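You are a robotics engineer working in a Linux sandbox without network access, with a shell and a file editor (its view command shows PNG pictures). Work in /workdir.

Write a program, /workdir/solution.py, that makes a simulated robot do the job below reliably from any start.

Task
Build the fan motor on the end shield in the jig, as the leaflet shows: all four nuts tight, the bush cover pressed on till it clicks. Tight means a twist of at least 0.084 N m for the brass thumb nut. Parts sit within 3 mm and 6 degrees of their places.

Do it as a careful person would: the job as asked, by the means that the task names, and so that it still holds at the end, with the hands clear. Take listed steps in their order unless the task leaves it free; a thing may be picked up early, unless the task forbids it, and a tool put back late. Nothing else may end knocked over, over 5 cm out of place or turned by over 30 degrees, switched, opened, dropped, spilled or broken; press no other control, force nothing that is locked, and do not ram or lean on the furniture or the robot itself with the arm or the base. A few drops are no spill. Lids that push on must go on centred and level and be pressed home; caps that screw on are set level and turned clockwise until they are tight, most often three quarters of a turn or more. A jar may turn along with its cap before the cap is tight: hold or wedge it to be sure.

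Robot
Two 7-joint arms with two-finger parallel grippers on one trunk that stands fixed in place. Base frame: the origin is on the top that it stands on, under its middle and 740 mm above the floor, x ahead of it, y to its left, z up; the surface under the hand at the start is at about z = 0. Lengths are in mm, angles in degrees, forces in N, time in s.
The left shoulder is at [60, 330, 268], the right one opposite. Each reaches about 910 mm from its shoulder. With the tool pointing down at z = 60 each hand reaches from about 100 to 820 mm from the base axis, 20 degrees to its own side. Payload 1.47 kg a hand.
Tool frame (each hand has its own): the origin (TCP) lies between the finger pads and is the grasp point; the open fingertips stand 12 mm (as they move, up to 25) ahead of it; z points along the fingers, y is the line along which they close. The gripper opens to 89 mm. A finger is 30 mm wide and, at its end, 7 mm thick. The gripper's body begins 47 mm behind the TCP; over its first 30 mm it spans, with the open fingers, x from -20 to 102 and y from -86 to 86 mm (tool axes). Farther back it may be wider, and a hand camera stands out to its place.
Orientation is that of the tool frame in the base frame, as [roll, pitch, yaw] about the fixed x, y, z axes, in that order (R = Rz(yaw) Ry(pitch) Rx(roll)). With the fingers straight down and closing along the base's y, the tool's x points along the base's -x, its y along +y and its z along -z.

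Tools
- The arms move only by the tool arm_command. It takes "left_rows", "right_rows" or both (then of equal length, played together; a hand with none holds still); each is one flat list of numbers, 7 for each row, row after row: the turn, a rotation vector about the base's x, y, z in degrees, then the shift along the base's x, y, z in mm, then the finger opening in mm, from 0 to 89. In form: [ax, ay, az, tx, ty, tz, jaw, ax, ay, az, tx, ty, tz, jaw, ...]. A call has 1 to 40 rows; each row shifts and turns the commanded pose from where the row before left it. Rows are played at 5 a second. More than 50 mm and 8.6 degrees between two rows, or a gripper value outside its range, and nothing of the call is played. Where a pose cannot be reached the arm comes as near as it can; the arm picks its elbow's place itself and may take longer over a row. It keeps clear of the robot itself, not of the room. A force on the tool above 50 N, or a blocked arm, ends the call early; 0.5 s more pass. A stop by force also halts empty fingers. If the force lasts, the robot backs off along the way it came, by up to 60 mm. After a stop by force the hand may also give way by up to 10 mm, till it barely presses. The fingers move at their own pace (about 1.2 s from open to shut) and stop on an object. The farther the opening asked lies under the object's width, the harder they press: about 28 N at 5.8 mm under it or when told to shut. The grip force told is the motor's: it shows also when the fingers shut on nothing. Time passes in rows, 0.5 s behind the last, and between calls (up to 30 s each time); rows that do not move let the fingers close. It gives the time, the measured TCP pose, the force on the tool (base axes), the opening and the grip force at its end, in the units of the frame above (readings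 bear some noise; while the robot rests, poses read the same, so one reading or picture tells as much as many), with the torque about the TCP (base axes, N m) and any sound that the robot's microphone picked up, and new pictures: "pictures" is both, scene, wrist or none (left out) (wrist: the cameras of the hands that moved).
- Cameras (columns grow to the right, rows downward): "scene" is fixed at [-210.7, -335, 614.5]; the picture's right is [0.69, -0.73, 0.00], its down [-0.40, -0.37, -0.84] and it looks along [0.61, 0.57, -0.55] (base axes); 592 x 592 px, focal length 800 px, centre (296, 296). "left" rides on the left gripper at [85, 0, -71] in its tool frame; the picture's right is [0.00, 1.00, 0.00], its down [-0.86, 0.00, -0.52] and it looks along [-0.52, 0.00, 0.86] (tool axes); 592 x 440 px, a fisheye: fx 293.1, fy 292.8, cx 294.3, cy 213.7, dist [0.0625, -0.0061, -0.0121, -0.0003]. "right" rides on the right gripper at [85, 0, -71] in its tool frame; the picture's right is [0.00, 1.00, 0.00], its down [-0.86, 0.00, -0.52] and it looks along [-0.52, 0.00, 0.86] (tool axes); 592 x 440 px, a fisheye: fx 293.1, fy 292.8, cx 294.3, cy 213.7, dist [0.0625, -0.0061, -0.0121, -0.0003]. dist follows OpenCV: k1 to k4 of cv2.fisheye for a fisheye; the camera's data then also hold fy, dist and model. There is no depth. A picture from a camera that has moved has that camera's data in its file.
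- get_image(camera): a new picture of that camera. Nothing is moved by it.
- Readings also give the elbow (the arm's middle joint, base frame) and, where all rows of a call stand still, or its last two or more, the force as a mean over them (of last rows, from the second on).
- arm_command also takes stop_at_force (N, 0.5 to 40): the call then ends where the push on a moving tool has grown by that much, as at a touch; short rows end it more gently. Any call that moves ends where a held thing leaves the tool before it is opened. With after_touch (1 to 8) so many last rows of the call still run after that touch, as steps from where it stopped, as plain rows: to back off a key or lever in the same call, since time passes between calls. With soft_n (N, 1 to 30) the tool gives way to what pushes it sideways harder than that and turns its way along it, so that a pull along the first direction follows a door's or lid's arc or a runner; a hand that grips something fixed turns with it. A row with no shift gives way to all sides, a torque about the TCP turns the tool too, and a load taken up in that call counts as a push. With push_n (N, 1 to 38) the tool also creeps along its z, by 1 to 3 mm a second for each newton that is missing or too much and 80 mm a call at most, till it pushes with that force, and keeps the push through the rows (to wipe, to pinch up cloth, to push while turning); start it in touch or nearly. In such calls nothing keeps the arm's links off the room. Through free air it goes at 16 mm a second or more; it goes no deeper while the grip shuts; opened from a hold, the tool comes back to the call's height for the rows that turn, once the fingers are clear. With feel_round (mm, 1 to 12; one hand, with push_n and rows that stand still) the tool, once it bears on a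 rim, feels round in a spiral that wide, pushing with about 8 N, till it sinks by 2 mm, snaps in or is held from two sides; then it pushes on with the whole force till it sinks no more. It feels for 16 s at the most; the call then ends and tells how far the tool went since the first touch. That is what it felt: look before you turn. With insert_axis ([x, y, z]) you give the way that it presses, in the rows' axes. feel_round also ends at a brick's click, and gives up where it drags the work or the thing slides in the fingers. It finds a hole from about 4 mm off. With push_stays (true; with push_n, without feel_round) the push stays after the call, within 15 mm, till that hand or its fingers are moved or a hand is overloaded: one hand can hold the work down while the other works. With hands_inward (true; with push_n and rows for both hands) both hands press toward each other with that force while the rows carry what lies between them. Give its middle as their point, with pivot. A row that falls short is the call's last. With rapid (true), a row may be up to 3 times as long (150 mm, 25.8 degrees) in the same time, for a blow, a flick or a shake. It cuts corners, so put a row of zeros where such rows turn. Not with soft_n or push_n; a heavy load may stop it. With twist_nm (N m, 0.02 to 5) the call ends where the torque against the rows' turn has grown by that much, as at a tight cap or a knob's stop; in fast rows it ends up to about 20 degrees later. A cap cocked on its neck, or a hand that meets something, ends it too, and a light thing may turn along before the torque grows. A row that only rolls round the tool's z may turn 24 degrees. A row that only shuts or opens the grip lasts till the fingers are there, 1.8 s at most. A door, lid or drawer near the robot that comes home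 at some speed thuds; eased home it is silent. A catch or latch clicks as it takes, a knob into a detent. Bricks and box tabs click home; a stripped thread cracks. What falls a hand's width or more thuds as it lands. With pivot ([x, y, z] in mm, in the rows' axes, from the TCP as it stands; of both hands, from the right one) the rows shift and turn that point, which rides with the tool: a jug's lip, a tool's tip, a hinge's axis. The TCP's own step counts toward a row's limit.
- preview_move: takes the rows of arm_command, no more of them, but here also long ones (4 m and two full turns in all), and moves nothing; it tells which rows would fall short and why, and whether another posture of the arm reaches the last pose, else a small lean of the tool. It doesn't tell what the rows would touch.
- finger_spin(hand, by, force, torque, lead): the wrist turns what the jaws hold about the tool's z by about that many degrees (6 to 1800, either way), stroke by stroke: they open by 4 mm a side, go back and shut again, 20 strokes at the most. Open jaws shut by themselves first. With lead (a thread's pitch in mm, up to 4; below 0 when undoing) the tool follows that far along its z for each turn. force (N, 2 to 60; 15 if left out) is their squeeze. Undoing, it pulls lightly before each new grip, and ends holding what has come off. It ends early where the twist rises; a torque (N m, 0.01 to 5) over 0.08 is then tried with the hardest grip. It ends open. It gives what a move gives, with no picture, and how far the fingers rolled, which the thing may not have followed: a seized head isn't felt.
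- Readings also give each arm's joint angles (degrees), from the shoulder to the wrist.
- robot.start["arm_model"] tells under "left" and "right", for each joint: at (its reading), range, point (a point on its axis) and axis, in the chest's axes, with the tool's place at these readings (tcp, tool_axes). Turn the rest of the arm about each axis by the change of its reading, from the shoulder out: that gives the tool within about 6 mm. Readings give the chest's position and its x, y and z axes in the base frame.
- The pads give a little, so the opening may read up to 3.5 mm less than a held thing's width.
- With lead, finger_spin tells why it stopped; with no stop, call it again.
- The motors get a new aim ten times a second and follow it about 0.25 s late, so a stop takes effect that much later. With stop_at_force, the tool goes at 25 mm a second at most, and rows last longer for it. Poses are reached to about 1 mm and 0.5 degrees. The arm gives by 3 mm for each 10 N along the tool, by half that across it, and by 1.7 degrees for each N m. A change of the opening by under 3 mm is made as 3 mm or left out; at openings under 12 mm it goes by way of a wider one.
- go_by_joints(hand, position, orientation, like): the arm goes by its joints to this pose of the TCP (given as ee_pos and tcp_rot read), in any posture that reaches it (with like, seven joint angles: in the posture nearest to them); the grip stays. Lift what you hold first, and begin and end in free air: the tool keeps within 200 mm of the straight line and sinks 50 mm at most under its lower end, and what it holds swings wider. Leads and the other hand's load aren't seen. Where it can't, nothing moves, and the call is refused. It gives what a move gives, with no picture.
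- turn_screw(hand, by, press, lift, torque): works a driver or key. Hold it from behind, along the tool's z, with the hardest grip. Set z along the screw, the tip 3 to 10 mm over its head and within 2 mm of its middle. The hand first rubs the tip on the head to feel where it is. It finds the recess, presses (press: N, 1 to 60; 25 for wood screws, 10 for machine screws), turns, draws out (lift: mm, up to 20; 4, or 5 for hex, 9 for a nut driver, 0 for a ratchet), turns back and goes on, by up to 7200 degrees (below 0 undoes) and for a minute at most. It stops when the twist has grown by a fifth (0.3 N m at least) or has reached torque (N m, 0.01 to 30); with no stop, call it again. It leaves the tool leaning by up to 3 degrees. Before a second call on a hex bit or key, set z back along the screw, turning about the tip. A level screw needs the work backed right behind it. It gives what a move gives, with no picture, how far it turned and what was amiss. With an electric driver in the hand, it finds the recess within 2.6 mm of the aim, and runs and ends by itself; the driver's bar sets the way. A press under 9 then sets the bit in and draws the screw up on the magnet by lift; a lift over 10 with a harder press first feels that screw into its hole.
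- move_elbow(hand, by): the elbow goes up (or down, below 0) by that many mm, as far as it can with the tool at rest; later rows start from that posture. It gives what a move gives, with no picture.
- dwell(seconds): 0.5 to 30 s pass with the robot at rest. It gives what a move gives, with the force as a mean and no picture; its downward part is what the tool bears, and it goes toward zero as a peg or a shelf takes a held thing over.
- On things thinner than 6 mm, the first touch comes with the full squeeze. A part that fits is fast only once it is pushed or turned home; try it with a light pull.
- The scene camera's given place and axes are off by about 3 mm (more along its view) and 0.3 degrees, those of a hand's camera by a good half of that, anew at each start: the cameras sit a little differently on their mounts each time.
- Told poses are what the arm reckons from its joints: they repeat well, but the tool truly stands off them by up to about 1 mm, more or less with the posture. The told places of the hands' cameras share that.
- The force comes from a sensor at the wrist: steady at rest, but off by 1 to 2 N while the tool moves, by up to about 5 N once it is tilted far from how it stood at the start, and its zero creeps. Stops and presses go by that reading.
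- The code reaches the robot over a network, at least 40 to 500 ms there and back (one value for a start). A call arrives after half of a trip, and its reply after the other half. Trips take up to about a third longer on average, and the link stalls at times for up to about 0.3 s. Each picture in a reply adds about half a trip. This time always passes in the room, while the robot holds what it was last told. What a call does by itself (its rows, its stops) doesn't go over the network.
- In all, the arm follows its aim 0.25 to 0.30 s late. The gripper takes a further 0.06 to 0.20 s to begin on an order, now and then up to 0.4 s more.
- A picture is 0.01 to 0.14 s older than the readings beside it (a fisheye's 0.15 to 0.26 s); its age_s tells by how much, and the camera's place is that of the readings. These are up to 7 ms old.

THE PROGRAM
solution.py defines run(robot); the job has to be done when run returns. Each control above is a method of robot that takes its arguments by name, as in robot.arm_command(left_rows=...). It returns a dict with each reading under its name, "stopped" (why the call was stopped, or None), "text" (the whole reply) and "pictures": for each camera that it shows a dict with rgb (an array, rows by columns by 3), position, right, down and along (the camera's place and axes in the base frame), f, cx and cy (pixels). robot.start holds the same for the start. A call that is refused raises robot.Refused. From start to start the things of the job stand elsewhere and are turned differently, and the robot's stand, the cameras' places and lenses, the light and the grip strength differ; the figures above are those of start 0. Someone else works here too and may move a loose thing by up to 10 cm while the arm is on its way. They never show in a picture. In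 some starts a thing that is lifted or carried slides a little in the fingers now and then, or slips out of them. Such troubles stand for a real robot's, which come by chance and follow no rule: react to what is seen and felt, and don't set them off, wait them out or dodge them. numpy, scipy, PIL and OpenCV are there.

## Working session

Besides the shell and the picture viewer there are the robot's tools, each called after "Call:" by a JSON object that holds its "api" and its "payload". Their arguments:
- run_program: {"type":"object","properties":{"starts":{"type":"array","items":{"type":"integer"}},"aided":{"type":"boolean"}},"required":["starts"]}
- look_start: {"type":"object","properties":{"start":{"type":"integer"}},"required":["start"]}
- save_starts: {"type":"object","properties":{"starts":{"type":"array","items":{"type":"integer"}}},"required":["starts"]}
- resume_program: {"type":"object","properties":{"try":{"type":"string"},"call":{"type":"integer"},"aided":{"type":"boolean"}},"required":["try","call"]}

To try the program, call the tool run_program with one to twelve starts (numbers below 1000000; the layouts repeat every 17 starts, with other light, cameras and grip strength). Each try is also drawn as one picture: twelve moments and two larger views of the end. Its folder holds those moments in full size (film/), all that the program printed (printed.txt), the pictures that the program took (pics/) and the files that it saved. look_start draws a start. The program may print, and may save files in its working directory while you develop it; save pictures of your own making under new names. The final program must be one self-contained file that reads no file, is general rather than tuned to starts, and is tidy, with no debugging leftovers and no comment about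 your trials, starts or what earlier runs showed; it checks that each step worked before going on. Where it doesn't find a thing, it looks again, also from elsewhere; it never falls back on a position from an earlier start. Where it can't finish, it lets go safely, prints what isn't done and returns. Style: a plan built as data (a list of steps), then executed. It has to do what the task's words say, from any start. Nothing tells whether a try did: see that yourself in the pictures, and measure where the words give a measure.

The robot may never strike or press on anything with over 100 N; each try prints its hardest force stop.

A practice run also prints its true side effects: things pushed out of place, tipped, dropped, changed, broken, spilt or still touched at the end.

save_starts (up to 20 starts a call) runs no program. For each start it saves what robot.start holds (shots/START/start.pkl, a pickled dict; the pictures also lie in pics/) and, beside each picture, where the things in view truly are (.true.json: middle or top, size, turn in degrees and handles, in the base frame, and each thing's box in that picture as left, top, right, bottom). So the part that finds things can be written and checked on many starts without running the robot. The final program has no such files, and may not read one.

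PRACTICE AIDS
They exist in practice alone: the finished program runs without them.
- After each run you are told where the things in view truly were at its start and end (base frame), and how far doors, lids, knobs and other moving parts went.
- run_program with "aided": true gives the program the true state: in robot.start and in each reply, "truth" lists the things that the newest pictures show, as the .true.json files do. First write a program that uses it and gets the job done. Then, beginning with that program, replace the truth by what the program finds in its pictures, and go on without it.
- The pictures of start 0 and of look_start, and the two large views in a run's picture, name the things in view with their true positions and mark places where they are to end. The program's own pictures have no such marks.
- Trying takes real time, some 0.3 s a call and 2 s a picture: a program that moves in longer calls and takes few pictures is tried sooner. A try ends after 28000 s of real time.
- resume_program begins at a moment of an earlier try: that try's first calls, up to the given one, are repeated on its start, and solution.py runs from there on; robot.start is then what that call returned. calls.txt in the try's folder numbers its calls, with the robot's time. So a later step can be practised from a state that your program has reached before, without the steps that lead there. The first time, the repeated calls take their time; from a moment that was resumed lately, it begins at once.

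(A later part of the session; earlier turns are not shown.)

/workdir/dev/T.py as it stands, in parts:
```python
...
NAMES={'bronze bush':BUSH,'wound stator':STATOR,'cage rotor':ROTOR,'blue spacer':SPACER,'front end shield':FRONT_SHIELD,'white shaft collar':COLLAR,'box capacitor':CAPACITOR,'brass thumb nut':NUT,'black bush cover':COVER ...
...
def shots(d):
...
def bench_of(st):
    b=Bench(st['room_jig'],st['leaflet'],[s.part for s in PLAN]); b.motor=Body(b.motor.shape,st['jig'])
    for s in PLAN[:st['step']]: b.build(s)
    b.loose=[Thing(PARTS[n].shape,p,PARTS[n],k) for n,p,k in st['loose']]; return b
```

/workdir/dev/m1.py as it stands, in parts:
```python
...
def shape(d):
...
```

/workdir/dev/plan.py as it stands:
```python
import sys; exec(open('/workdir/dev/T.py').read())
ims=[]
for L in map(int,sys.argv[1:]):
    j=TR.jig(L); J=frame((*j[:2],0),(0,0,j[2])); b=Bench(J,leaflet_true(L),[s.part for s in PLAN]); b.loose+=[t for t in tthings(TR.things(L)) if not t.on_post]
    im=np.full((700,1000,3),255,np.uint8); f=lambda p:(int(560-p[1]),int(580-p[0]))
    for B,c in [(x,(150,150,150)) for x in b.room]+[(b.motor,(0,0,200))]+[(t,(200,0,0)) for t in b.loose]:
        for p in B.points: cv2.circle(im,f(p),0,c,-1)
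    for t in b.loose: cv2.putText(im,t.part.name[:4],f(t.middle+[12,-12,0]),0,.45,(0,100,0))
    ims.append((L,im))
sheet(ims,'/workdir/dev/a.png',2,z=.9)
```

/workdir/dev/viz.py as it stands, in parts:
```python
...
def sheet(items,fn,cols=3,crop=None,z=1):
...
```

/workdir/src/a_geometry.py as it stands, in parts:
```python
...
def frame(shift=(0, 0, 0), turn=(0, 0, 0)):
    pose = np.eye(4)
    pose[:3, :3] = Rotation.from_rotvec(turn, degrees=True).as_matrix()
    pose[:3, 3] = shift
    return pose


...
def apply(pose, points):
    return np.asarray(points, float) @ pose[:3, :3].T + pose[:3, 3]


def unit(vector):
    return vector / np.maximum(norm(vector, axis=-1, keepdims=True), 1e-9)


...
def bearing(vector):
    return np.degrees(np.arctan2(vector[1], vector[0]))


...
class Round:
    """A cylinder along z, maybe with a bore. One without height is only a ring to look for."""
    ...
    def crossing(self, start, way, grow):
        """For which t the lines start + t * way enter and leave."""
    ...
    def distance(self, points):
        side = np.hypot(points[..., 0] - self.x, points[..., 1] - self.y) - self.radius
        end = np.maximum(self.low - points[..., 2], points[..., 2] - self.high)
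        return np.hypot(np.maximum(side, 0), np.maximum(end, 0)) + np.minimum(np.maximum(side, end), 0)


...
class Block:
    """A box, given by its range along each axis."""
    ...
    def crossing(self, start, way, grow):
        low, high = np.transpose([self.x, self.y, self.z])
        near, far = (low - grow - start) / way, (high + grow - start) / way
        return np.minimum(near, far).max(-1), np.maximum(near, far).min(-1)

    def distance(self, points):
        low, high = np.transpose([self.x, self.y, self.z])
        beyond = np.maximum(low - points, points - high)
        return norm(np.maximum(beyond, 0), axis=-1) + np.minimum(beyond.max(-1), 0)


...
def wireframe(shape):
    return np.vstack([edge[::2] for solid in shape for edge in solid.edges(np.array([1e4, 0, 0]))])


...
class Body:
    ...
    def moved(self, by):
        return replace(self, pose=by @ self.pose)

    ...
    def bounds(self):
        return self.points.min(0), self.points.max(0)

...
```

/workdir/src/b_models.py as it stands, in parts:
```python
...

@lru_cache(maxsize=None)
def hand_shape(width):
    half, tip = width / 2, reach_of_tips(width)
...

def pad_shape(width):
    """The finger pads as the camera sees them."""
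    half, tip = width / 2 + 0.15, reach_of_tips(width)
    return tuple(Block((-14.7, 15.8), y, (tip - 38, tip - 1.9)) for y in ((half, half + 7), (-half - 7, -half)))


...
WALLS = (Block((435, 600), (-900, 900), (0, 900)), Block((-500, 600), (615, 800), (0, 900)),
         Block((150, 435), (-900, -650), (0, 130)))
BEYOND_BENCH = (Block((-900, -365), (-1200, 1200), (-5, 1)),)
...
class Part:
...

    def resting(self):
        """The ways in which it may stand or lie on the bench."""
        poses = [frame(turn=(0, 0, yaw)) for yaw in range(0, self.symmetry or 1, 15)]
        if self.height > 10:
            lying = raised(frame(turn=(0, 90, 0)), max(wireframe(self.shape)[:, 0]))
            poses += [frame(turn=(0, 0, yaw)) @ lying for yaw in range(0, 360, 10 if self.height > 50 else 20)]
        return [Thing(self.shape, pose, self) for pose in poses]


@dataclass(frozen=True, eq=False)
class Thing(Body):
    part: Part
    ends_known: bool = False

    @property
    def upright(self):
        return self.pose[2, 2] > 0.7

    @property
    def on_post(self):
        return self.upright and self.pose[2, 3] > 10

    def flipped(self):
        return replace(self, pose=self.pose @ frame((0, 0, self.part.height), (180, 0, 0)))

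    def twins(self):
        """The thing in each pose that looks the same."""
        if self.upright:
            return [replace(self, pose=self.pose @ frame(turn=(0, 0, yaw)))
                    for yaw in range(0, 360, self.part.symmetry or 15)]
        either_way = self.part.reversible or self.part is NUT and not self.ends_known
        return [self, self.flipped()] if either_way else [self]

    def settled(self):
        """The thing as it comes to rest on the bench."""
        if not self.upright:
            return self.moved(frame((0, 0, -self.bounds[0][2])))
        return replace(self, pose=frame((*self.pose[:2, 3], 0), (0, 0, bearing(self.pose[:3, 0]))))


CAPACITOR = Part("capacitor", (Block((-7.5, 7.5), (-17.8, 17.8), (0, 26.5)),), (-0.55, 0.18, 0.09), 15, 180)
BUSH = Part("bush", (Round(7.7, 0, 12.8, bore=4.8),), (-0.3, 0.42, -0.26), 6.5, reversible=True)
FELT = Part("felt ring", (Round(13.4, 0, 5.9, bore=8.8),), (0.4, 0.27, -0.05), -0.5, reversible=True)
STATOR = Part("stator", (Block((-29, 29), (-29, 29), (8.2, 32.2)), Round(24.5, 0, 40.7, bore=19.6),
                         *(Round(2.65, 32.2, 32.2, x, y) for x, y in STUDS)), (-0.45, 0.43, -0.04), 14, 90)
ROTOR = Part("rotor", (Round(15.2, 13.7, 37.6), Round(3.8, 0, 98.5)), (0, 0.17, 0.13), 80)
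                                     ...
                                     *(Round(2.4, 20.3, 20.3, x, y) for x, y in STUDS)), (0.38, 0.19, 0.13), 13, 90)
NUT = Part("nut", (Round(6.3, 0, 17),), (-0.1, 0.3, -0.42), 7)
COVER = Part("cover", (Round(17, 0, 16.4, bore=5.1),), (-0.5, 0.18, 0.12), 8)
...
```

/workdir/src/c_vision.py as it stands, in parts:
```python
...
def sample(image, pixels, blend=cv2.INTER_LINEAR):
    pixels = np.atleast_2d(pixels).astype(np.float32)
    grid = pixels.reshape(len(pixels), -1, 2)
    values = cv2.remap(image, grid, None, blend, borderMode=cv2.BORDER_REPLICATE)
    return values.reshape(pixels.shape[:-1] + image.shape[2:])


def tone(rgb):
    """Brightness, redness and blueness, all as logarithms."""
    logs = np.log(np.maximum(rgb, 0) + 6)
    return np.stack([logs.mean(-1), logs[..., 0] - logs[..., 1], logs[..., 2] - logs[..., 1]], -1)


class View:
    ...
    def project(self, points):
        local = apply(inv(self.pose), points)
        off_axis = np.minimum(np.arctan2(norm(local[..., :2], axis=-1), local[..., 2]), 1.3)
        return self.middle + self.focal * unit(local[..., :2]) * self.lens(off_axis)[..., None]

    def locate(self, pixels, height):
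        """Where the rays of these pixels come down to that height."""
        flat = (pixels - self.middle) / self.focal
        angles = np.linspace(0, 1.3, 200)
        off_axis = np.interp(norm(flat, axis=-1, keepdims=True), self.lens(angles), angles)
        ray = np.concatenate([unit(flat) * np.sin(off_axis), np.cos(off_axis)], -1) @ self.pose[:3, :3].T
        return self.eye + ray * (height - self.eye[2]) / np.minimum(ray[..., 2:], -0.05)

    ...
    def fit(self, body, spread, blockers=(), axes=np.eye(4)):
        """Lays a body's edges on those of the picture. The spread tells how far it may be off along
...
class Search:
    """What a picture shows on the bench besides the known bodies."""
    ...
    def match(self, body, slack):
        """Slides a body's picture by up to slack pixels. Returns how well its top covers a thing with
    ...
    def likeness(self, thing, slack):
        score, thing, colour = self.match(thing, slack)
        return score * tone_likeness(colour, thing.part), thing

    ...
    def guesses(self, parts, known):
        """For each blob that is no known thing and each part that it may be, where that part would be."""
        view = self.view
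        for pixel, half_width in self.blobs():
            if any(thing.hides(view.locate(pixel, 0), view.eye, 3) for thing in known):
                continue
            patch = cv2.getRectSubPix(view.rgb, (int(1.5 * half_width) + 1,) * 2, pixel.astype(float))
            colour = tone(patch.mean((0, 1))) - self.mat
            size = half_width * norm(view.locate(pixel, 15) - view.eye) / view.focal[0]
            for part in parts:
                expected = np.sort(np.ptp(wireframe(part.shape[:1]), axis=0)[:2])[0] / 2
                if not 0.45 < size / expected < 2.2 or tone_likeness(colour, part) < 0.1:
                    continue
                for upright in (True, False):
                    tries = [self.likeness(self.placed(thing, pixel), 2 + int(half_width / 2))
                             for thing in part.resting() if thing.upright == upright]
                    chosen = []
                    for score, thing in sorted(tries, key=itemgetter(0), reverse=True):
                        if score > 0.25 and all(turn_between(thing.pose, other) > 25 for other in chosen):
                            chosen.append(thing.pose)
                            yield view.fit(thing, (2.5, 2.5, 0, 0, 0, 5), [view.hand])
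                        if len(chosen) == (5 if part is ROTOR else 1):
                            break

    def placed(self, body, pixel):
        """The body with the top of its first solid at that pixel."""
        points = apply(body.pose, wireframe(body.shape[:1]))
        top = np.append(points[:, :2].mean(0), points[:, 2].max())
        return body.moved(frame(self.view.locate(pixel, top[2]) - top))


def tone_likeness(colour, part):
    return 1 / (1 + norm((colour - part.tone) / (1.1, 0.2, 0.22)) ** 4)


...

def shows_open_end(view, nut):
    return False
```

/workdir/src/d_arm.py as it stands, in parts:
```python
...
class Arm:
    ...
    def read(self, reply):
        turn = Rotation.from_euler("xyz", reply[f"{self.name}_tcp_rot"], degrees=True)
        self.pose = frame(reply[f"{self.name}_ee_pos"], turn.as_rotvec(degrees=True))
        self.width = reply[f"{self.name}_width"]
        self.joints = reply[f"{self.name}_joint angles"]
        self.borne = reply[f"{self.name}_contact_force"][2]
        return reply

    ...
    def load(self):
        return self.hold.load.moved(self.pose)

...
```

```bash
cd /workdir; cat dev/viz.py dev/truth.py dev/kin.py | head -120; python3 - <<'E'
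import pickle
s=pickle.load(open('/workdir/shots/0/start.pkl','rb'))
print(s.keys()); print(s['arm_model'])
for k,p in s['pictures'].items(): print(k,{a:b for a,b in p.items() if a!='rgb'})
E
```

```text
import numpy as np, cv2
def sheet(items,fn,cols=3,crop=None,z=1):
    ims=[]
    for n,im in items:
        im=im[...,::-1]
        if crop: im=im[crop[1]:crop[3],crop[0]:crop[2]]
        im=cv2.resize(im,None,fx=z,fy=z,interpolation=cv2.INTER_CUBIC).copy()
        cv2.putText(im,str(n),(5,18),0,.6,(0,255,255),2); ims.append(im)
    while len(ims)%cols: ims.append(np.zeros_like(ims[0]))
    cv2.imwrite(fn,np.vstack([np.hstack(ims[i:i+cols]) for i in range(0,len(ims),cols)]))
import json,glob,numpy as np
def things(s):
    T={}
    for f in glob.glob(f'/workdir/shots/{s%17}/pics/*.true.json'):
        for t in json.load(open(f))['things']: T[(t['name'],tuple(t['centre']))]=t
    return list(T.values())
def jig(s):
    w=[t for t in things(s) if 'washer' in t['name']][0]; a=np.radians(w['yaw']+90); c,sn=np.cos(a),np.sin(a)
    return np.array([w['centre'][0]-120*c+165*sn,w['centre'][1]-120*sn-165*c,w['yaw']+90])
if __name__=='__main__':
    for s in range(17):
        j=jig(s); print(s,j.round(),'dL %d dR %d'%(np.hypot(j[0]-60,j[1]-330),np.hypot(j[0]-60,j[1]+330)),len(things(s)),end=' | ')
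        for t in things(s):
            p=t['centre']; dl,dr=np.hypot(p[0]-60,p[1]-330),np.hypot(p[0]-60,p[1]+330)
            if not(215<dl<700 or 215<dr<700) or min(dl,dr)<130 or (t['tilt'] and 'nut' not in t['name']): print(t['name'].split()[-1],p[:2],int(dl),int(dr),t['tilt'],end='; ')
        print()
import numpy as np, pickle
from scipy.spatial.transform import Rotation as Rot
def frame(shift=(0,0,0),turn=(0,0,0)):
    T=np.eye(4); T[:3,:3]=Rot.from_rotvec(turn,degrees=True).as_matrix(); T[:3,3]=shift; return T
def hand_pose(p,yaw,lean=0): return frame(p,(0,0,yaw))@frame(turn=(0,180+lean,0))
class Kin:
    def __init__(s,m):
        s.at=np.array(m['at']); s.pt=np.array(m['point'])+[0,0,268]; s.ax=np.array(m['axis']); s.rng=np.array(m['range'])
        s.T=np.eye(4); s.T[:3,:3]=np.array(m['tool_axes']).T; s.T[:3,3]=np.array(m['tcp'])+[0,0,268]
    def fk(s,q):
        M=np.eye(4); P=[];A=[]
        for p,a,d in zip(s.pt,s.ax,q-s.at):
            P.append(M[:3,:3]@p+M[:3,3]); A.append(M[:3,:3]@a); M=M@frame(p,a*d)@frame(-p)
        return M@s.T,np.array(P),np.array(A)
    def ik(s,T,q,n=30):
        q=np.array(q,float)
        for _ in range(n):
            M,P,A=s.fk(q); e=np.r_[T[:3,3]-M[:3,3],200*Rot.from_matrix(T[:3,:3]@M[:3,:3].T).as_rotvec()]
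            J=np.vstack([np.cross(A,M[:3,3]-P).T,200*A.T]); Jp=J.T@np.linalg.inv(J@J.T+100*np.eye(6))
            z=np.zeros(7); z[2]=-np.radians(q[2])*.5
            q+=np.degrees(np.clip(Jp@e+z-Jp@J@z,-.3,.3))
        return q,np.linalg.norm(e),P
if __name__=='__main__':
    np.set_printoptions(precision=0,suppress=True,linewidth=200)
    s=pickle.load(open('/workdir/shots/0/start.pkl','rb')); K=Kin(s['arm_model']['left'])
    print(K.fk(np.array([17.1,45.1,22.0,147.5,0.3,-77.5,-16.7]))[:2])
    for r in (300,400,500):
      for rel in (-180,-135,-110,-90,-70,-45,-20):
        q=[0,10,0,70,0,60,0]
        for y in np.linspace(-180,rel,4): q,e,P=K.ik(hand_pose((60+r,330,25),y),q)
        q0=q
        for l in np.linspace(0,70,6): q,e,P=K.ik(hand_pose((60+r,330,25),rel,l),q)
        print(r,rel,q0,q,round(e,1),'j6',P[5],'elbow',P[3])
dict_keys(['stopped', 'text', 'clock', 'left_ee_pos', 'left_tcp_rot', 'left_contact_force', 'left_moment', 'left_width', 'left_finger_force', 'left_joint angles', 'left_elbow', 'right_ee_pos', 'right_tcp_rot', 'right_contact_force', 'right_moment', 'right_width', 'right_finger_force', 'right_joint angles', 'right_elbow', 'chest position', 'chest axes', 'pictures', 'arm_model'])
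{'left': {'at': [-31.13, -18.9, 4.3, 122.67, 1.44, 76.16, 152.62], 'range': [[-175.0, 175.0], [-116.0, 118.0], [-175.0, 175.0], [-3.0, 181.0], [-175.0, 175.0], [-95.0, 178.0], [-175.0, 175.0]], 'point': [[60.0, 330.0, 0.0], [60.0, 330.0, 0.0], [-21.2, 280.9, 277.2], [23.2, 303.2, 294.2], [335.8, 463.1, 287.6], [335.8, 463.1, 287.6], [403.3, 498.0, 190.7]], 'axis': [[0.0, 0.0, -1.0], [-0.517, 0.856, 0.0], [0.2772, 0.1674, -0.9461], [-0.4548, 0.8903, 0.0243], [-0.8621, -0.4469, 0.2388], [-0.4603, 0.8878, -0.0001], [-0.0004, -0.0001, 1.0]], 'slides': [False, False, False, False, False, False, False], 'tcp': [403.4, 498.1, 40.9], 'tool_axes': [[-1.0, -0.0004, -0.0004], [-0.0004, 1.0, 0.0001], [0.0004, 0.0001, -1.0]]}, 'right': {'at': [29.25, 9.21, 11.55, 95.93, -1.91, 75.01, -138.82], 'range': [[-175.0, 175.0], [-116.0, 118.0], [-175.0, 175.0], [-3.0, 181.0], [-175.0, 175.0], [-95.0, 178.0], [-175.0, 175.0]], 'point': [[60.0, -330.0, 0.0], [60.0, -330.0, 0.0], [100.9, -307.1, 289.3], [140.1, -273.1, 281.0], [406.0, -44.2, 267.5], [406.0, -44.2, 267.5], [463.3, 5.9, 170.5]], 'axis': [[0.0, 0.0, 1.0], [-0.4886, 0.8725, 0.0], [0.1397, 0.0782, 0.9871], [-0.6511, 0.7583, 0.0321], [0.7276, 0.6357, -0.258], [-0.658, 0.7531, -0.0001], [0.0006, 0.0004, -1.0]], 'slides': [False, False, False, False, False, False, False], 'tcp': [463.4, 5.9, 20.7], 'tool_axes': [[-1.0, 0.0007, -0.0006], [0.0007, 1.0, 0.0004], [0.0006, 0.0004, -1.0]]}}
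scene {'position': array([-210.7, -335. ,  614.5]), 'right': array([ 0.6859, -0.7277,  0.    ]), 'down': array([-0.3973, -0.3744, -0.8378]), 'along': array([ 0.6097,  0.5746, -0.5459]), 'f': 800.3, 'cx': 296.0, 'cy': 296.0, 'age_s': 0.098}
right {'position': array([378.9,   6.3, 359.3]), 'right': array([ 1.2e-03,  1.0e+00, -3.0e-04]), 'down': array([ 0.8547, -0.0009,  0.519 ]), 'along': array([ 0.519 , -0.0009, -0.8547]), 'f': 293.1, 'cx': 294.3, 'cy': 213.7, 'fy': 292.8, 'dist': array([ 0.0625, -0.0061, -0.0121, -0.0003]), 'model': 'fisheye', 'age_s': 0.196}
left {'position': array([317.7, 497.9, 378.6]), 'right': array([ 3.e-04,  1.e+00, -5.e-04]), 'down': array([0.8547, 0.    , 0.5191]), 'along': array([ 5.191e-01, -5.000e-04, -8.547e-01]), 'f': 293.1, 'cx': 294.3, 'cy': 213.7, 'fy': 292.8, 'dist': array([ 0.0625, -0.0061, -0.0121, -0.0003]), 'model': 'fisheye', 'age_s': 0.238}
```

```bash
cd /workdir; export OMP_NUM_THREADS=1; cat > dev/t11.py <<'E'
exec(open('/workdir/dev/T.py').read())
S=shots('/workdir/runs/014_start6'); items=[]
def crop(v,p,half=22,size=176,g=.7):
    c=v.project(p); k=size/(2*half); A=np.array([[k,0,-k*(c[0]-half)],[0,k,-k*(c[1]-half)]])
    im=cv2.warpAffine(v.raw,A,(size,size),flags=cv2.INTER_CUBIC); return (255*(np.clip(im,0,255)/255.)**g).astype(np.uint8)
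for m in S:
    if m['n']<396: continue
    v=m['view']; v.raw=m['cam']['rgb']
    ns=[t for t in m['truth'] if 'nut' in t['name']]
    if not ns: continue
    t=min(ns,key=lambda t:norm(t['centre']-v.tool[:3,3]))
    items.append((f"{m['n']} {m['tag'][:3]} t{t['tilt']}",crop(v,np.array(t['centre'],float),28)))
sheet(items[:32],'dev/a.png',8)
E
python3 dev/t11.py
```

```text
(no output)
```

View /workdir/dev/a.png

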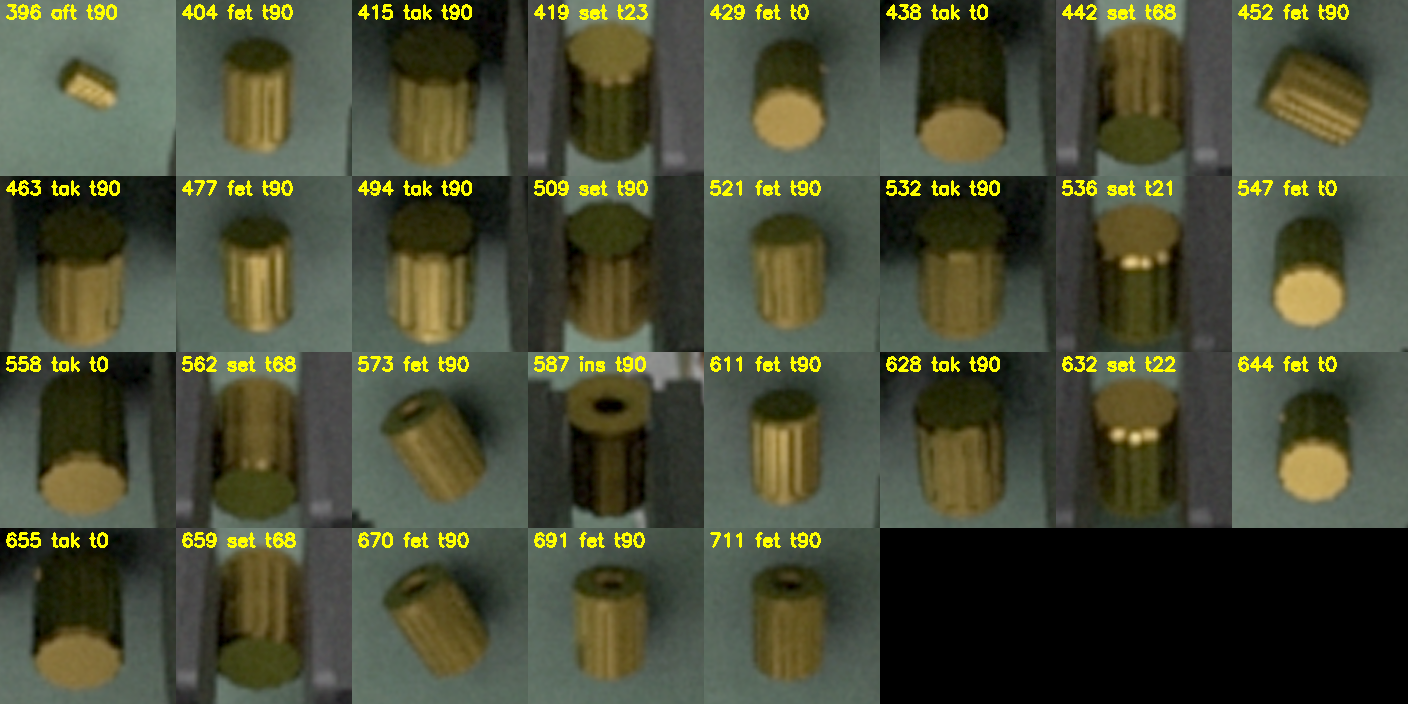

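```bash
cd /workdir; grep -v preview runs/014_start2/log.txt | awk '/^STEP/{s++} s==1' | cut -c1-200 | head -30; cat runs/014_start2/printed.txt | head; grep -h -B1 -A1 "move_elbow" runs/*/calls.txt | head
```

```text
STEP 0 capacitor call 18 t 45 real 70
  . 65 88s r 1r j27 [ 189.2 -555.3  339.6] F [ 0.1 -0.1 -0.3] w 26.9 0.2 q3 -20
  . 66 91s r 13r j27 [ 144.7 -199.7   81.9] F [ 0.2 -0.5  0. ] w 26.9 0.0 q3 22
  . 67 92s r 2r j27 picture=wrist [ 145.  -199.8   82.3] F [ 0.2 -0.3 -0.1] w 26.9 0.0 q3 22
   fit capacitor share 0.88 [-0.  0.  0.] turn 0.0
 INSPECT capacitor@[ 123.5 -204.6   13.2] ax[0.0, 0.0, 1.0] yaw103 -> capacitor@[ 123.2 -205.3   13.2] ax[0.0, 0.0, 1.0] yaw104 TRUE [124.0, -205.0, 16.0] yaw 14.0 tilt 0 z [0.0, 31.0]
  . 68 97s r 13r j27 [ 189.3 -555.3  340.3] F [ 0.3 -0.4 -0.2] w 26.9 0.0 q3 -20
 TAKE r SHIFT capacitor@[ 123.2 -205.3   13.2] ax[0.0, 0.0, 1.0] yaw104 [ 59. 149.  38. -45. -10.] > [ 64. 290.  38.  43. -10.]
  . 115 121s r 13r j27 [ 144.7 -200.3   80.7] F [ 0.1 -0.7  0.3] w 26.9 0.0 q3 22
  . 116 123s r 11r j27 stop_at=5 [ 143.9 -199.6   74.4] F [-0.2 -0.5  0. ] w 26.9 0.1 q3 24 right hand out of reach, approached as far as the arm can: row 3 (row 3: the arm would meet the robot's body
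  . 117 124s r 10r j27 stop_at=5 [ 143.8 -199.6   74.4] F [-0.1 -0.5  0. ] w 26.9 0.0 q3 24 right hand out of reach, approached as far as the arm can: row 1 (row 1: the arm would meet the robot's body
  . 118 125s r 10r j27 stop_at=5 [ 143.8 -199.6   74.4] F [-0.1 -0.5  0.1] w 26.9 0.0 q3 24 right hand out of reach, approached as far as the arm can: row 1 (row 1: the arm would meet the robot's body
  . 119 126s r 10r j27 stop_at=5 [ 143.8 -199.6   74.4] F [ 0.  -0.5  0.1] w 26.9 0.0 q3 24 right hand out of reach, approached as far as the arm can: row 1 (row 1: the arm would meet the robot's body
  . 120 127s r 10r j27 stop_at=5 [ 143.8 -199.6   74.4] F [-0.1 -0.5  0.2] w 26.9 0.0 q3 24 right hand out of reach, approached as far as the arm can: row 1 (row 1: the arm would meet the robot's body
  . 121 129s r 10r j27 stop_at=5 [ 143.8 -199.6   74.4] F [-0.1 -0.5  0.1] w 26.9 0.0 q3 24 right hand out of reach, approached as far as the arm can: row 1 (row 1: the arm would meet the robot's body
  . 122 130s r 10r j27 stop_at=5 [ 143.8 -199.6   74.4] F [-0.2 -0.5  0.2] w 26.9 0.0 q3 24 right hand out of reach, approached as far as the arm can: row 1 (row 1: the arm would meet the robot's body
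  . 123 131s r 10r j27 stop_at=5 [ 143.8 -199.6   74.4] F [-0.2 -0.5  0.1] w 26.9 0.0 q3 24 right hand out of reach, approached as far as the arm can: row 1 (row 1: the arm would meet the robot's body
  . 124 132s r 1r j27 [ 143.8 -200.1   81.7] F [-0.2 -0.3 -0.3] w 26.9 0.1 q3 23
 RECOVER <run_path>.Trouble: the right arm does not get there
Step 1: the right arm does not get there.
Step 1: the capacitor is not in the fingers.
Step 1: the fingers did not close on the capacitor.
Step 1: the fingers did not close on the capacitor.
Step 1: the capacitor is not where it was.
Not done: capacitor, bush, felt ring, stator, rotor, spacer, washer, front shield, nut, nut, nut, nut, bush, felt ring, cover, collar
```

```bash
cd /workdir; export OMP_NUM_THREADS=1; cat > dev/t12.py <<'E'
exec(open('/workdir/dev/T.py').read())
items=[]
def crop(v,p,half=22,size=176,g=.6):
    c=v.project(p); k=size/(2*half); A=np.array([[k,0,-k*(c[0]-half)],[0,k,-k*(c[1]-half)]])
    im=cv2.warpAffine(v.raw,A,(size,size),flags=cv2.INTER_CUBIC); return (255*(np.clip(im,0,255)/255.)**g).astype(np.uint8)
for s in (2,6):
  for m in shots(f'/workdir/runs/014_start{s}'):
    v=m['view']; v.raw=m['cam']['rgb']
    ns=[t for t in m['truth'] if 'capac' in t['name']]
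    if not ns or norm(ns[0]['centre']-v.tool[:3,3])>110 or m['state']['step']>0: continue
    t=ns[0]; print(s,m['n'],t)
    items.append((f"{m['n']} {m['tag'][:3]} t{t['tilt']}",crop(v,np.array(t['centre'],float),60,280)))
sheet(items[:10],'dev/a.png',5)
E
python3 dev/t12.py | cut -c1-220 | head -4
```

```text
2 67 {'name': 'box capacitor', 'centre': [124.0, -205.0, 16.0], 'size': [36.0, 15.0, 31.0], 'yaw': 14.0, 'tilt': 0, 'foot_top_z': [0.0, 31.0]}
2 173 {'name': 'box capacitor', 'centre': [124.0, -205.0, 16.0], 'size': [36.0, 15.0, 31.0], 'yaw': 14.0, 'tilt': 0, 'foot_top_z': [0.0, 31.0]}
2 242 {'name': 'box capacitor', 'centre': [216.0, -106.0, 8.0], 'size': [36.0, 15.0, 31.0], 'yaw': 64.0, 'tilt': 90, 'foot_top_z': [0.0, 15.0]}
2 262 {'name': 'box capacitor', 'centre': [214.0, -105.0, 8.0], 'size': [36.0, 15.0, 31.0], 'yaw': 64.0, 'tilt': 90, 'foot_top_z': [0.0, 15.0]}
```

View /workdir/dev/a.png

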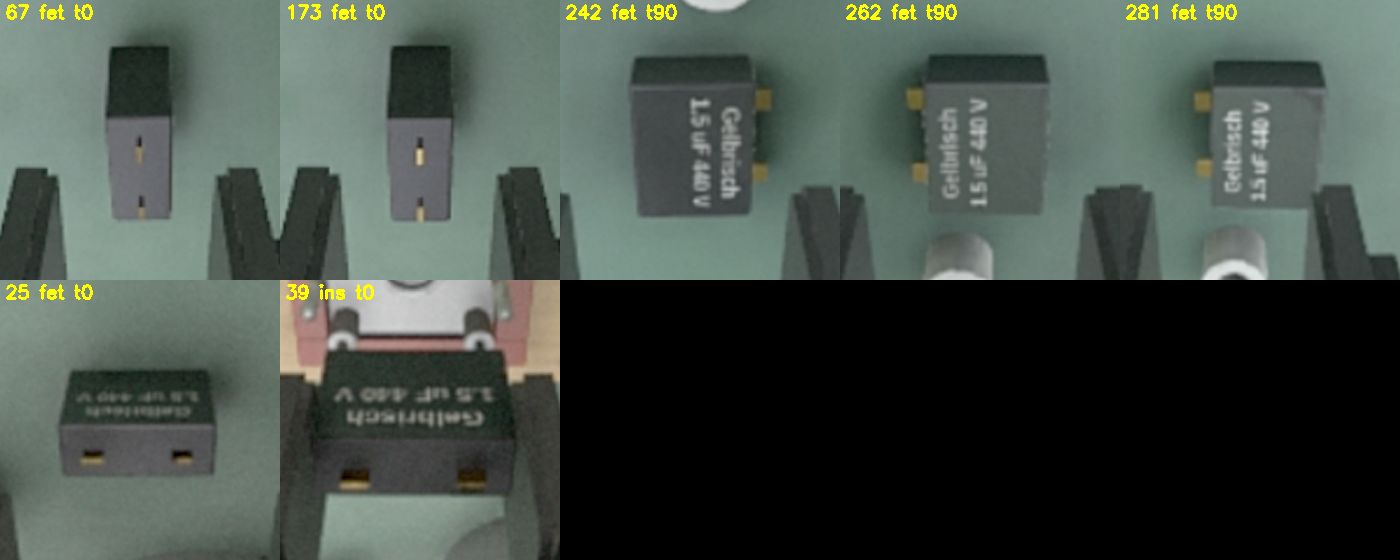

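```bash
cd /workdir; grep -v preview runs/014_start2/log.txt | awk '/^STEP/{s++} s==2' | cut -c1-220 | tail -8; grep -n "" runs/014_start2/calls.txt | sed -n '222,232p' | cut -c1-250; grep -l "left the tool" runs/*/*.txt | head -20
```

```text
  . 222 194s r 12r j27 stop_at=5 [ 136.2 -201.7   39.1] F [ 0.1 -0.6  0.2] w 26.9 0.1 q3 -74
  . 223 195s r 1r j27 [ 136.7 -201.    37.7] F [ 0.  -0.4 -0.1] w 26.9 0.1 q3 -74
  . 224 196s r 1r j27 [ 136.6 -202.7   37.7] F [ 0.1 -0.5  0. ] w 26.9 0.1 q3 -74
  . 225 197s r 1r j27 [ 136.7 -202.6   37.8] F [ 0.1 -0.3  0. ] w 26.9 0.0 q3 -74
  . 226 199s r 1r j0 [ 135.9 -201.7   37.8] F [ 0.1 -0.4 -0.2] w 15.2 28.4 q3 -74
  . 227 201s r 6r j0 [ 145.3 -199.9   81.8] F [-0.1 -0.7 -0.5] w 15.2 27.8 q3 -62
  . 228 204s r 12r j0 [182.9 -86.7  68.9] F [ 0.1 -0.7  0. ] w 0.0 21.1 q3 -79 stopped in row 11 (right hand): the held thing left the tool; the commanded pose is now the measured one
 RECOVER <run_path>.Trouble: the capacitor is not in the fingers
222:222 193.7 s arm_command
223:223 194.8 s arm_command
224:224 195.9 s arm_command
225:225 197.1 s arm_command
226:226 198.8 s arm_command
227:227 201.0 s arm_command
228:228 203.9 s arm_command
229:229 208.9 s arm_command
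230:230 211.9 s go_by_joints
231:231 212.3 s preview_move
232:232 214.6 s arm_command
runs/007_start0/log.txt
runs/008_start0/log.txt
runs/012_start0/log.txt
runs/014_start2/log.txt
runs/014_start6/log.txt
```

```bash
cd /workdir; grep -h -B2 "left the tool" runs/007_start0/log.txt runs/008_start0/log.txt runs/012_start0/log.txt | cut -c1-260 | head -30; python3 dev/plan.py 2>&1 | tail -3
```

```text
l 134.9 [420.  484.   45.3] err [-0.4 -0.1 -0.9] 0.3 F [ 0.1  0.1 -0.3] w 38.7 0.0 []
   settle [[0.4, 0.1, -44.4], [0.3, 0.0, -44.7]] [ -1.4   0.1 -44.6]
l 141.3 [420.7 484.1  45.3] err [ 0.  -0.2 -0.1] 0.2 F [ 0.4  0.2 -0.3] w 28.9 0.8 ['stopped in row 1 (left hand): the held thing left the tool; the commanded pose is now the measured one']
--
   settle [[0.0, -0.3, -32.9], [0.0, -0.3, -33.2]] [  0.   -0.3 -33.2]
l 495.1 [455.   10.4  32.9] err [ 2.  -1.9  4.1] 0.4 F [ 1.6 -1.4  4.7] w 0.0 21.6 ['hardest press of base, trunk or arm so far: 54 N', 'stops so far: 2']
l 496.4 [457.    8.5  77. ] err [-2.2  2.5 -3.9] 0.5 F [ 0.4  0.5 -0.1] w 0.0 22.0 ['hardest press of base, trunk or arm so far: 54 N', 'stops so far: 2', 'stopped in row 1 (left hand): the held thing left the tool; the commanded pose is now the measured one']
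--
   settle [[0.7, 0.7, -45.1], [-0.1, 0.1, -45.3]] [ -0.1   0.1 -45.3]
l 734.6 [420.7 539.7  45.3] err [-0.7 -0.8  0.1] 0.2 F [ 0.3  0.6 -0.1] w 24.1 12.8 []
l 736.0 [420.7 539.7  85.3] err [-0.3 -0.9 -9. ] 0.2 F [ 0.6  1.  -0.4] w 26.0 1.4 ['stopped in row 1 (left hand): the held thing left the tool; the commanded pose is now the measured one']
    return _nx.concatenate(arrs, 0, dtype=dtype, casting=casting)
           ~~~~~~~~~~~~~~~^^^^^^^^^^^^^^^^^^^^^^^^^^^^^^^^^^^^^^^
ValueError: need at least one array to concatenate
```

```bash
cd /workdir; python3 - <<'E'
import re
def sub(f,a,b):
    s=open(f).read(); assert s.count(a)==1,(f,a,s.count(a)); open(f,'w').write(s.replace(a,b))
B='src/b_models.py'
sub(B,'''         Block((150, 435), (-900, -650), (0, 130)))''','''         Block((-500, 600), (-1000, -860), (0, 900)), Block((150, 435), (-900, -650), (0, 130)))''')
s=open(B).read()
a=s.index('def pad_shape'); b=s.index('ROBOT = ')
s=s[:a]+s[b:]
a=s.index('    def resting(self):'); b=s.index('BUSH = Part')
s=s[:a]+'''    def resting(self):
        """For each side that it may rest on, the ways in which it may be turned."""
        sides = [((0, 0, 0), range(0, self.symmetry or 1, 15))]
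        if self.height > 10:
            sides.append(((0, 90, 0), range(0, 360, 10 if self.height > 50 else 20)))
        if self.symmetry == 180:
            sides.append(((90, 0, 0), range(0, 180, 15)))
        return [[Thing(self.shape, frame(turn=(0, 0, yaw)) @ frame(turn=tip), self).settled() for yaw in yaws]
                for tip, yaws in sides]


@dataclass(frozen=True, eq=False)
class Thing(Body):
    part: Part
    ends_known: bool = False

    @property
    def upright(self):
        return self.pose[2, 2] > 0.7

    @property
    def lying(self):
        return abs(self.pose[2, 2]) <= 0.7

    @property
    def on_post(self):
        return self.upright and self.pose[2, 3] > 10

    def flipped(self):
        """The thing with its ends swapped."""
        bulk = self.part.shape[0]
        middle = apply(self.pose, wireframe((bulk,)).mean(0) * (0, 0, 1))
        way = unit(np.cross((0, 0, 1), self.pose[:3, 2])) if self.lying else self.pose[:3, 0]
        return self.moved(frame(middle, 180 * way) @ frame(-middle))

    def twins(self):
        """The thing in each pose that looks the same."""
        if not self.lying:
            return [replace(self, pose=self.pose @ frame(turn=(0, 0, yaw)))
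                    for yaw in range(0, 360, self.part.symmetry or 15)]
        either_way = self.part.reversible or self.part is NUT and not self.ends_known
        return [self, self.flipped()] if either_way else [self]

    def settled(self):
        """The thing as it comes to rest on the bench."""
        axis = self.pose[:3, 2]
        normal = np.cross(axis, unit(axis * ((1, 1, 0) if self.lying else (0, 0, 1))))
        turn = unit(normal) * np.degrees(np.arcsin(norm(normal)))
        thing = self.moved(frame(self.middle, turn) @ frame(-self.middle))
        return thing.moved(frame((0, 0, -thing.bounds[0][2])))


CAPACITOR = Part("capacitor", (Block((-7.5, 7.5), (-17.8, 17.8), (0, 26.5)),
                               *(Block((-0.4, 0.4), (y - 2.4, y + 2.4), (26.5, 31)) for y in (-10, 10))),
                 (-0.55, 0.18, 0.09), 15, 180)
'''+s[b:]
s=s.replace('''(-0.45, 0.43, -0.04), 14, 90)''','''(-0.45, 0.43, -0.04), 14, 90)''')
s=s.replace('''NUT = Part("nut", (Round(6.3, 0, 17),), (-0.1, 0.3, -0.42), 7)''','''NUT = Part("nut", (Round(6.3, 0, 17),), (-0.1, 0.3, -0.42), 7)''')
open(B,'w').write(s)
C='src/c_vision.py'
sub(C,'''                for upright in (True, False):
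                    tries = [self.likeness(self.placed(thing, pixel), 2 + int(half_width / 2))
                             for thing in part.resting() if thing.upright == upright]
''','''                for ways in part.resting():
                    tries = [self.likeness(self.placed(thing, pixel), 2 + int(half_width / 2)) for thing in ways]
''')
sub(B,'''    def resting(self):''','''    @lru_cache(maxsize=None)
    def resting(self):''')
E
export OMP_NUM_THREADS=1; cat > dev/t13.py <<'E'
exec(open('/workdir/dev/T.py').read())
S=shots('/workdir/runs/014_start6')+shots('/workdir/runs/014_start2')
for m in S:
    if m['tag']!='fetch': continue
    v=m['view']; b=bench_of(m['state'])
    t=min(b.loose,key=lambda t:norm(t.middle-apply(v.tool,(0,0,70))))
    if t.on_post or t.part not in (NUT,CAPACITOR): continue
    x=min([x for x in m['truth'] if NAMES.get(x['name']) is t.part],key=lambda x:norm(x['centre']-t.middle))
    se=Search(v,[*b.room,b.motor]); out=[]
    G=[g for g,_ in se.guesses([t.part],[o for o in b.loose if o is not t]) if norm(g.middle-t.middle)<25]
    for g in [t]+G+([g.flipped() for g in G if g.lying] if t.part is CAPACITOR else []):
        for sp in (3,1): g,sh=v.fit(g,(sp,sp,0,0,0,2*sp),[v.hand])
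        sc,_,col=se.match(g,2)
        out.append(f"{'U' if g.upright else 'L%d'%bearing(g.pose[:3,2])} sh{sh:.2f} m{sc:.2f} t{tone_likeness(col,g.part):.2f}")
    print(m['n'],t.part.name[:3],'tilt',x['tilt'],' | '.join(out))
E
python3 dev/t13.py
```

```text
25 cap tilt 0 U sh0.81 m0.89 t0.99 | U sh0.81 m0.89 t0.99 | L-132 sh0.48 m0.84 t0.97 | L-48 sh0.34 m0.74 t0.99 | U sh0.17 m0.44 t0.92 | L93 sh0.24 m0.49 t0.82 | L35 sh0.11 m0.34 t0.81 | U sh0.33 m0.56 t0.99 | L47 sh0.34 m0.87 t0.93 | L37 sh0.12 m0.62 t0.93 | L48 sh0.38 m0.81 t0.96 | L133 sh0.28 m0.78 t0.99 | L-86 sh0.26 m0.50 t0.82 | L-143 sh0.12 m0.42 t0.88 | L-136 sh0.29 m0.86 t0.94 | L-133 sh0.24 m0.63 t0.92
404 nut tilt 90 L-84 sh0.79 m0.99 t0.80 | U sh0.65 m0.95 t0.71 | L95 sh0.78 m0.99 t0.79 | U sh0.65 m0.95 t0.71 | L-84 sh0.78 m0.99 t0.80
429 nut tilt 0 U sh0.49 m0.92 t0.82 | U sh0.50 m0.93 t0.70 | L16 sh0.43 m0.95 t0.89 | U sh0.30 m0.60 t0.36 | L-165 sh0.27 m0.31 t0.43
452 nut tilt 90 U sh0.39 m0.76 t0.54 | U sh0.37 m0.77 t0.51 | L-96 sh0.61 m0.85 t0.63
477 nut tilt 90 L145 sh0.80 m0.90 t0.78 | U sh0.50 m0.83 t0.82 | L175 sh0.29 m0.59 t0.66 | U sh0.49 m0.83 t0.82 | L145 sh0.80 m0.90 t0.77
521 nut tilt 90 L50 sh0.73 m0.89 t0.48 | L-39 sh0.53 m0.34 t0.55 | U sh0.61 m0.81 t0.55 | L50 sh0.74 m0.89 t0.48
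547 nut tilt 0 U sh0.50 m0.94 t0.79 | U sh0.48 m0.93 t0.77 | L16 sh0.44 m0.91 t0.88
573 nut tilt 90 U sh0.36 m0.69 t0.65 | U sh0.37 m0.65 t0.42 | L17 sh0.32 m0.72 t0.69
611 nut tilt 90 L30 sh0.69 m0.95 t0.60 | U sh0.56 m0.86 t0.59 | L-149 sh0.69 m0.96 t0.62 | U sh0.58 m0.86 t0.59 | L30 sh0.69 m0.96 t0.63
644 nut tilt 0 U sh0.45 m0.94 t0.66 | U sh0.43 m0.94 t0.77 | L19 sh0.45 m0.93 t0.92
670 nut tilt 90 U sh0.35 m0.67 t0.52 | L-157 sh0.31 m0.75 t0.55
691 nut tilt 90 U sh0.53 m0.79 t0.61 | L134 sh0.36 m0.73 t0.63
711 nut tilt 90 U sh0.54 m0.80 t0.37
67 cap tilt 0 U sh0.77 m0.92 t0.99 | U sh0.31 m0.68 t1.00 | L104 sh0.22 m0.41 t0.99 | U sh0.49 m0.84 t1.00 | L104 sh0.22 m0.48 t1.00 | L13 sh0.28 m0.76 t1.00 | U sh0.77 m0.92 t0.99 | L104 sh0.39 m0.48 t0.98 | L12 sh0.43 m0.84 t0.97 | L-76 sh0.25 m0.40 t0.99 | L-74 sh0.21 m0.48 t1.00 | L-168 sh0.26 m0.78 t1.00 | L-75 sh0.41 m0.47 t0.98 | L-167 sh0.57 m0.84 t0.96
173 cap tilt 0 U sh0.79 m0.91 t0.99 | U sh0.39 m0.69 t1.00 | L105 sh0.18 m0.40 t0.99 | U sh0.48 m0.84 t1.00 | L105 sh0.19 m0.48 t1.00 | L11 sh0.25 m0.77 t1.00 | U sh0.79 m0.91 t0.99 | L104 sh0.38 m0.48 t0.98 | L15 sh0.36 m0.85 t0.98 | L-75 sh0.17 m0.41 t0.99 | L-70 sh0.19 m0.49 t1.00 | L-166 sh0.51 m0.77 t1.00 | L-75 sh0.41 m0.47 t0.98 | L-167 sh0.50 m0.83 t0.97
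242 cap tilt 90 L-25 sh0.68 m0.83 t1.00 | U sh0.25 m0.64 t1.00 | L-25 sh0.68 m0.83 t1.00 | L-15 sh0.31 m0.69 t1.00 | L154 sh0.57 m0.78 t1.00 | L164 sh0.27 m0.66 t1.00
262 cap tilt 90 L153 sh0.56 m0.37 t0.98 | U sh0.39 m0.57 t0.96 | L153 sh0.55 m0.37 t0.98 | L64 sh0.33 m0.69 t0.95 | U sh0.20 m0.46 t0.94 | L122 sh0.25 m0.57 t0.95 | L76 sh0.19 m0.57 t0.93 | L105 sh0.19 m0.46 t0.92 | L64 sh0.29 m0.43 t0.92 | U sh0.21 m0.41 t0.90 | L-25 sh0.36 m0.52 t0.94 | L77 sh0.21 m0.63 t0.93 | L-25 sh0.70 m0.40 t0.97 | L-115 sh0.27 m0.68 t0.96 | L-57 sh0.21 m0.57 t0.95 | L-103 sh0.16 m0.56 t0.92 | L-71 sh0.16 m0.43 t0.92 | L-115 sh0.25 m0.41 t0.92 | L154 sh0.37 m0.48 t0.95 | L-107 sh0.21 m0.67 t0.94
281 cap tilt 90 U sh0.26 m0.67 t0.98 | U sh0.29 m0.35 t0.91 | L153 sh0.59 m0.49 t0.99 | L65 sh0.28 m0.76 t0.97 | U sh0.17 m0.49 t0.95 | L5 sh0.15 m0.35 t0.99 | U sh0.23 m0.58 t0.97 | L117 sh0.23 m0.61 t0.97 | L13 sh0.16 m0.39 t0.91 | L-26 sh0.67 m0.53 t0.98 | L-114 sh0.22 m0.75 t0.97 | L178 sh0.15 m0.38 t0.99 | L-60 sh0.19 m0.59 t0.97 | L-166 sh0.14 m0.40 t0.91
```

```bash
cd /workdir; export OMP_NUM_THREADS=1; python3 - <<'E'
C='src/c_vision.py'
s=open(C).read()
a=s.index('def shows_open_end')
s=s[:a]+'''def shading(view, nut):
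    """How well the bright spots on a nut are those that face up; its other faces mirror the dark mat."""
    pixels = view.project(nut.points)
    pixels = np.dstack(np.meshgrid(*np.linspace(pixels.min(0), pixels.max(0), 30).T)).reshape(-1, 2)
    rays = view.locate(pixels, 0) - view.eye
    enter, leave = nut.shape[0].crossing(apply(inv(nut.pose), view.eye), rays @ nut.pose[:3, :3], -0.5)
    points = (view.eye + rays * enter[:, None])[enter < leave]
    upward = nut.distance(points + (0, 0, 0.05)) - nut.distance(points)
    return np.corrcoef(upward, tone(sample(view.rgb, pixels[enter < leave]))[0, :, 0])[0, 1]


def shows_open_end(view, nut):
    """Whether the nut has its hole in the end that is taken for its top."""
    x, y = np.mgrid[-4.5:4.6:0.5, -4.5:4.6:0.5].reshape(2, -1)
    x, y = x[np.hypot(x, y) < 4.6], y[np.hypot(x, y) < 4.6]
    bright = tone(sample(view.rgb, view.project(apply(nut.pose, np.c_[x, y, 0 * x + nut.part.height]))))[0, :, 0]
    return np.median(bright) - np.percentile(bright[np.hypot(x, y) < 2.6], 15) > 0.2
'''
open(C,'w').write(s)
E
sed -i 's/t{tone_likeness(col,g.part):.2f}")/S{shading(v,g):.2f}")/; s/not in (NUT,CAPACITOR)/not in (NUT,)/' dev/t13.py; python3 dev/t13.py
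```

```text
Traceback (most recent call last):
  File "/workdir/dev/t13.py", line 14, in <module>
    out.append(f"{'U' if g.upright else 'L%d'%bearing(g.pose[:3,2])} sh{sh:.2f} m{sc:.2f} S{shading(v,g):.2f}")
                                                                                            ~~~~~~~^^^^^
  File "/workdir/src/c_vision.py", line 295, in shading
    return np.corrcoef(upward, tone(sample(view.rgb, pixels[enter < leave]))[0, :, 0])[0, 1]
                               ~~~~~~~~~~~~~~~~~~~~~~~~~~~~~~~~~~~~~~~~~~~~~^^^^^^^^^
IndexError: too many indices for array: array is 2-dimensional, but 3 were indexed
```

```bash
cd /workdir; export OMP_NUM_THREADS=1; sed -i 's/))\[0, :, 0\]/))[:, 0]/' src/c_vision.py; python3 dev/t13.py
```

```text
404 nut tilt 90 L-84 sh0.79 m0.99 S0.89 | U sh0.65 m0.95 S0.58 | L95 sh0.78 m0.99 S0.89 | U sh0.65 m0.95 S0.58 | L-84 sh0.78 m0.99 S0.89
429 nut tilt 0 U sh0.49 m0.92 S0.94 | U sh0.50 m0.93 S0.95 | L16 sh0.43 m0.95 S0.57 | U sh0.30 m0.60 S-0.80 | L-165 sh0.27 m0.31 S-0.66
452 nut tilt 90 U sh0.39 m0.76 S0.73 | U sh0.37 m0.77 S0.73 | L-96 sh0.61 m0.85 S0.87
477 nut tilt 90 L145 sh0.80 m0.90 S0.89 | U sh0.50 m0.83 S0.49 | L175 sh0.29 m0.59 S0.70 | U sh0.49 m0.83 S0.49 | L145 sh0.80 m0.90 S0.90
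521 nut tilt 90 L50 sh0.73 m0.89 S0.88 | L-39 sh0.53 m0.34 S0.21 | U sh0.61 m0.81 S0.55 | L50 sh0.74 m0.89 S0.88
547 nut tilt 0 U sh0.50 m0.94 S0.95 | U sh0.48 m0.93 S0.95 | L16 sh0.44 m0.91 S0.52
573 nut tilt 90 U sh0.36 m0.69 S0.64 | U sh0.37 m0.65 S0.64 | L17 sh0.32 m0.72 S0.37
611 nut tilt 90 L30 sh0.69 m0.95 S0.84 | U sh0.56 m0.86 S0.47 | L-149 sh0.69 m0.96 S0.84 | U sh0.58 m0.86 S0.47 | L30 sh0.69 m0.96 S0.84
644 nut tilt 0 U sh0.45 m0.94 S0.94 | U sh0.43 m0.94 S0.95 | L19 sh0.45 m0.93 S0.53
670 nut tilt 90 U sh0.35 m0.67 S0.67 | L-157 sh0.31 m0.75 S0.49
691 nut tilt 90 U sh0.53 m0.79 S0.52 | L134 sh0.36 m0.73 S0.60
711 nut tilt 90 U sh0.54 m0.80 S0.60
```

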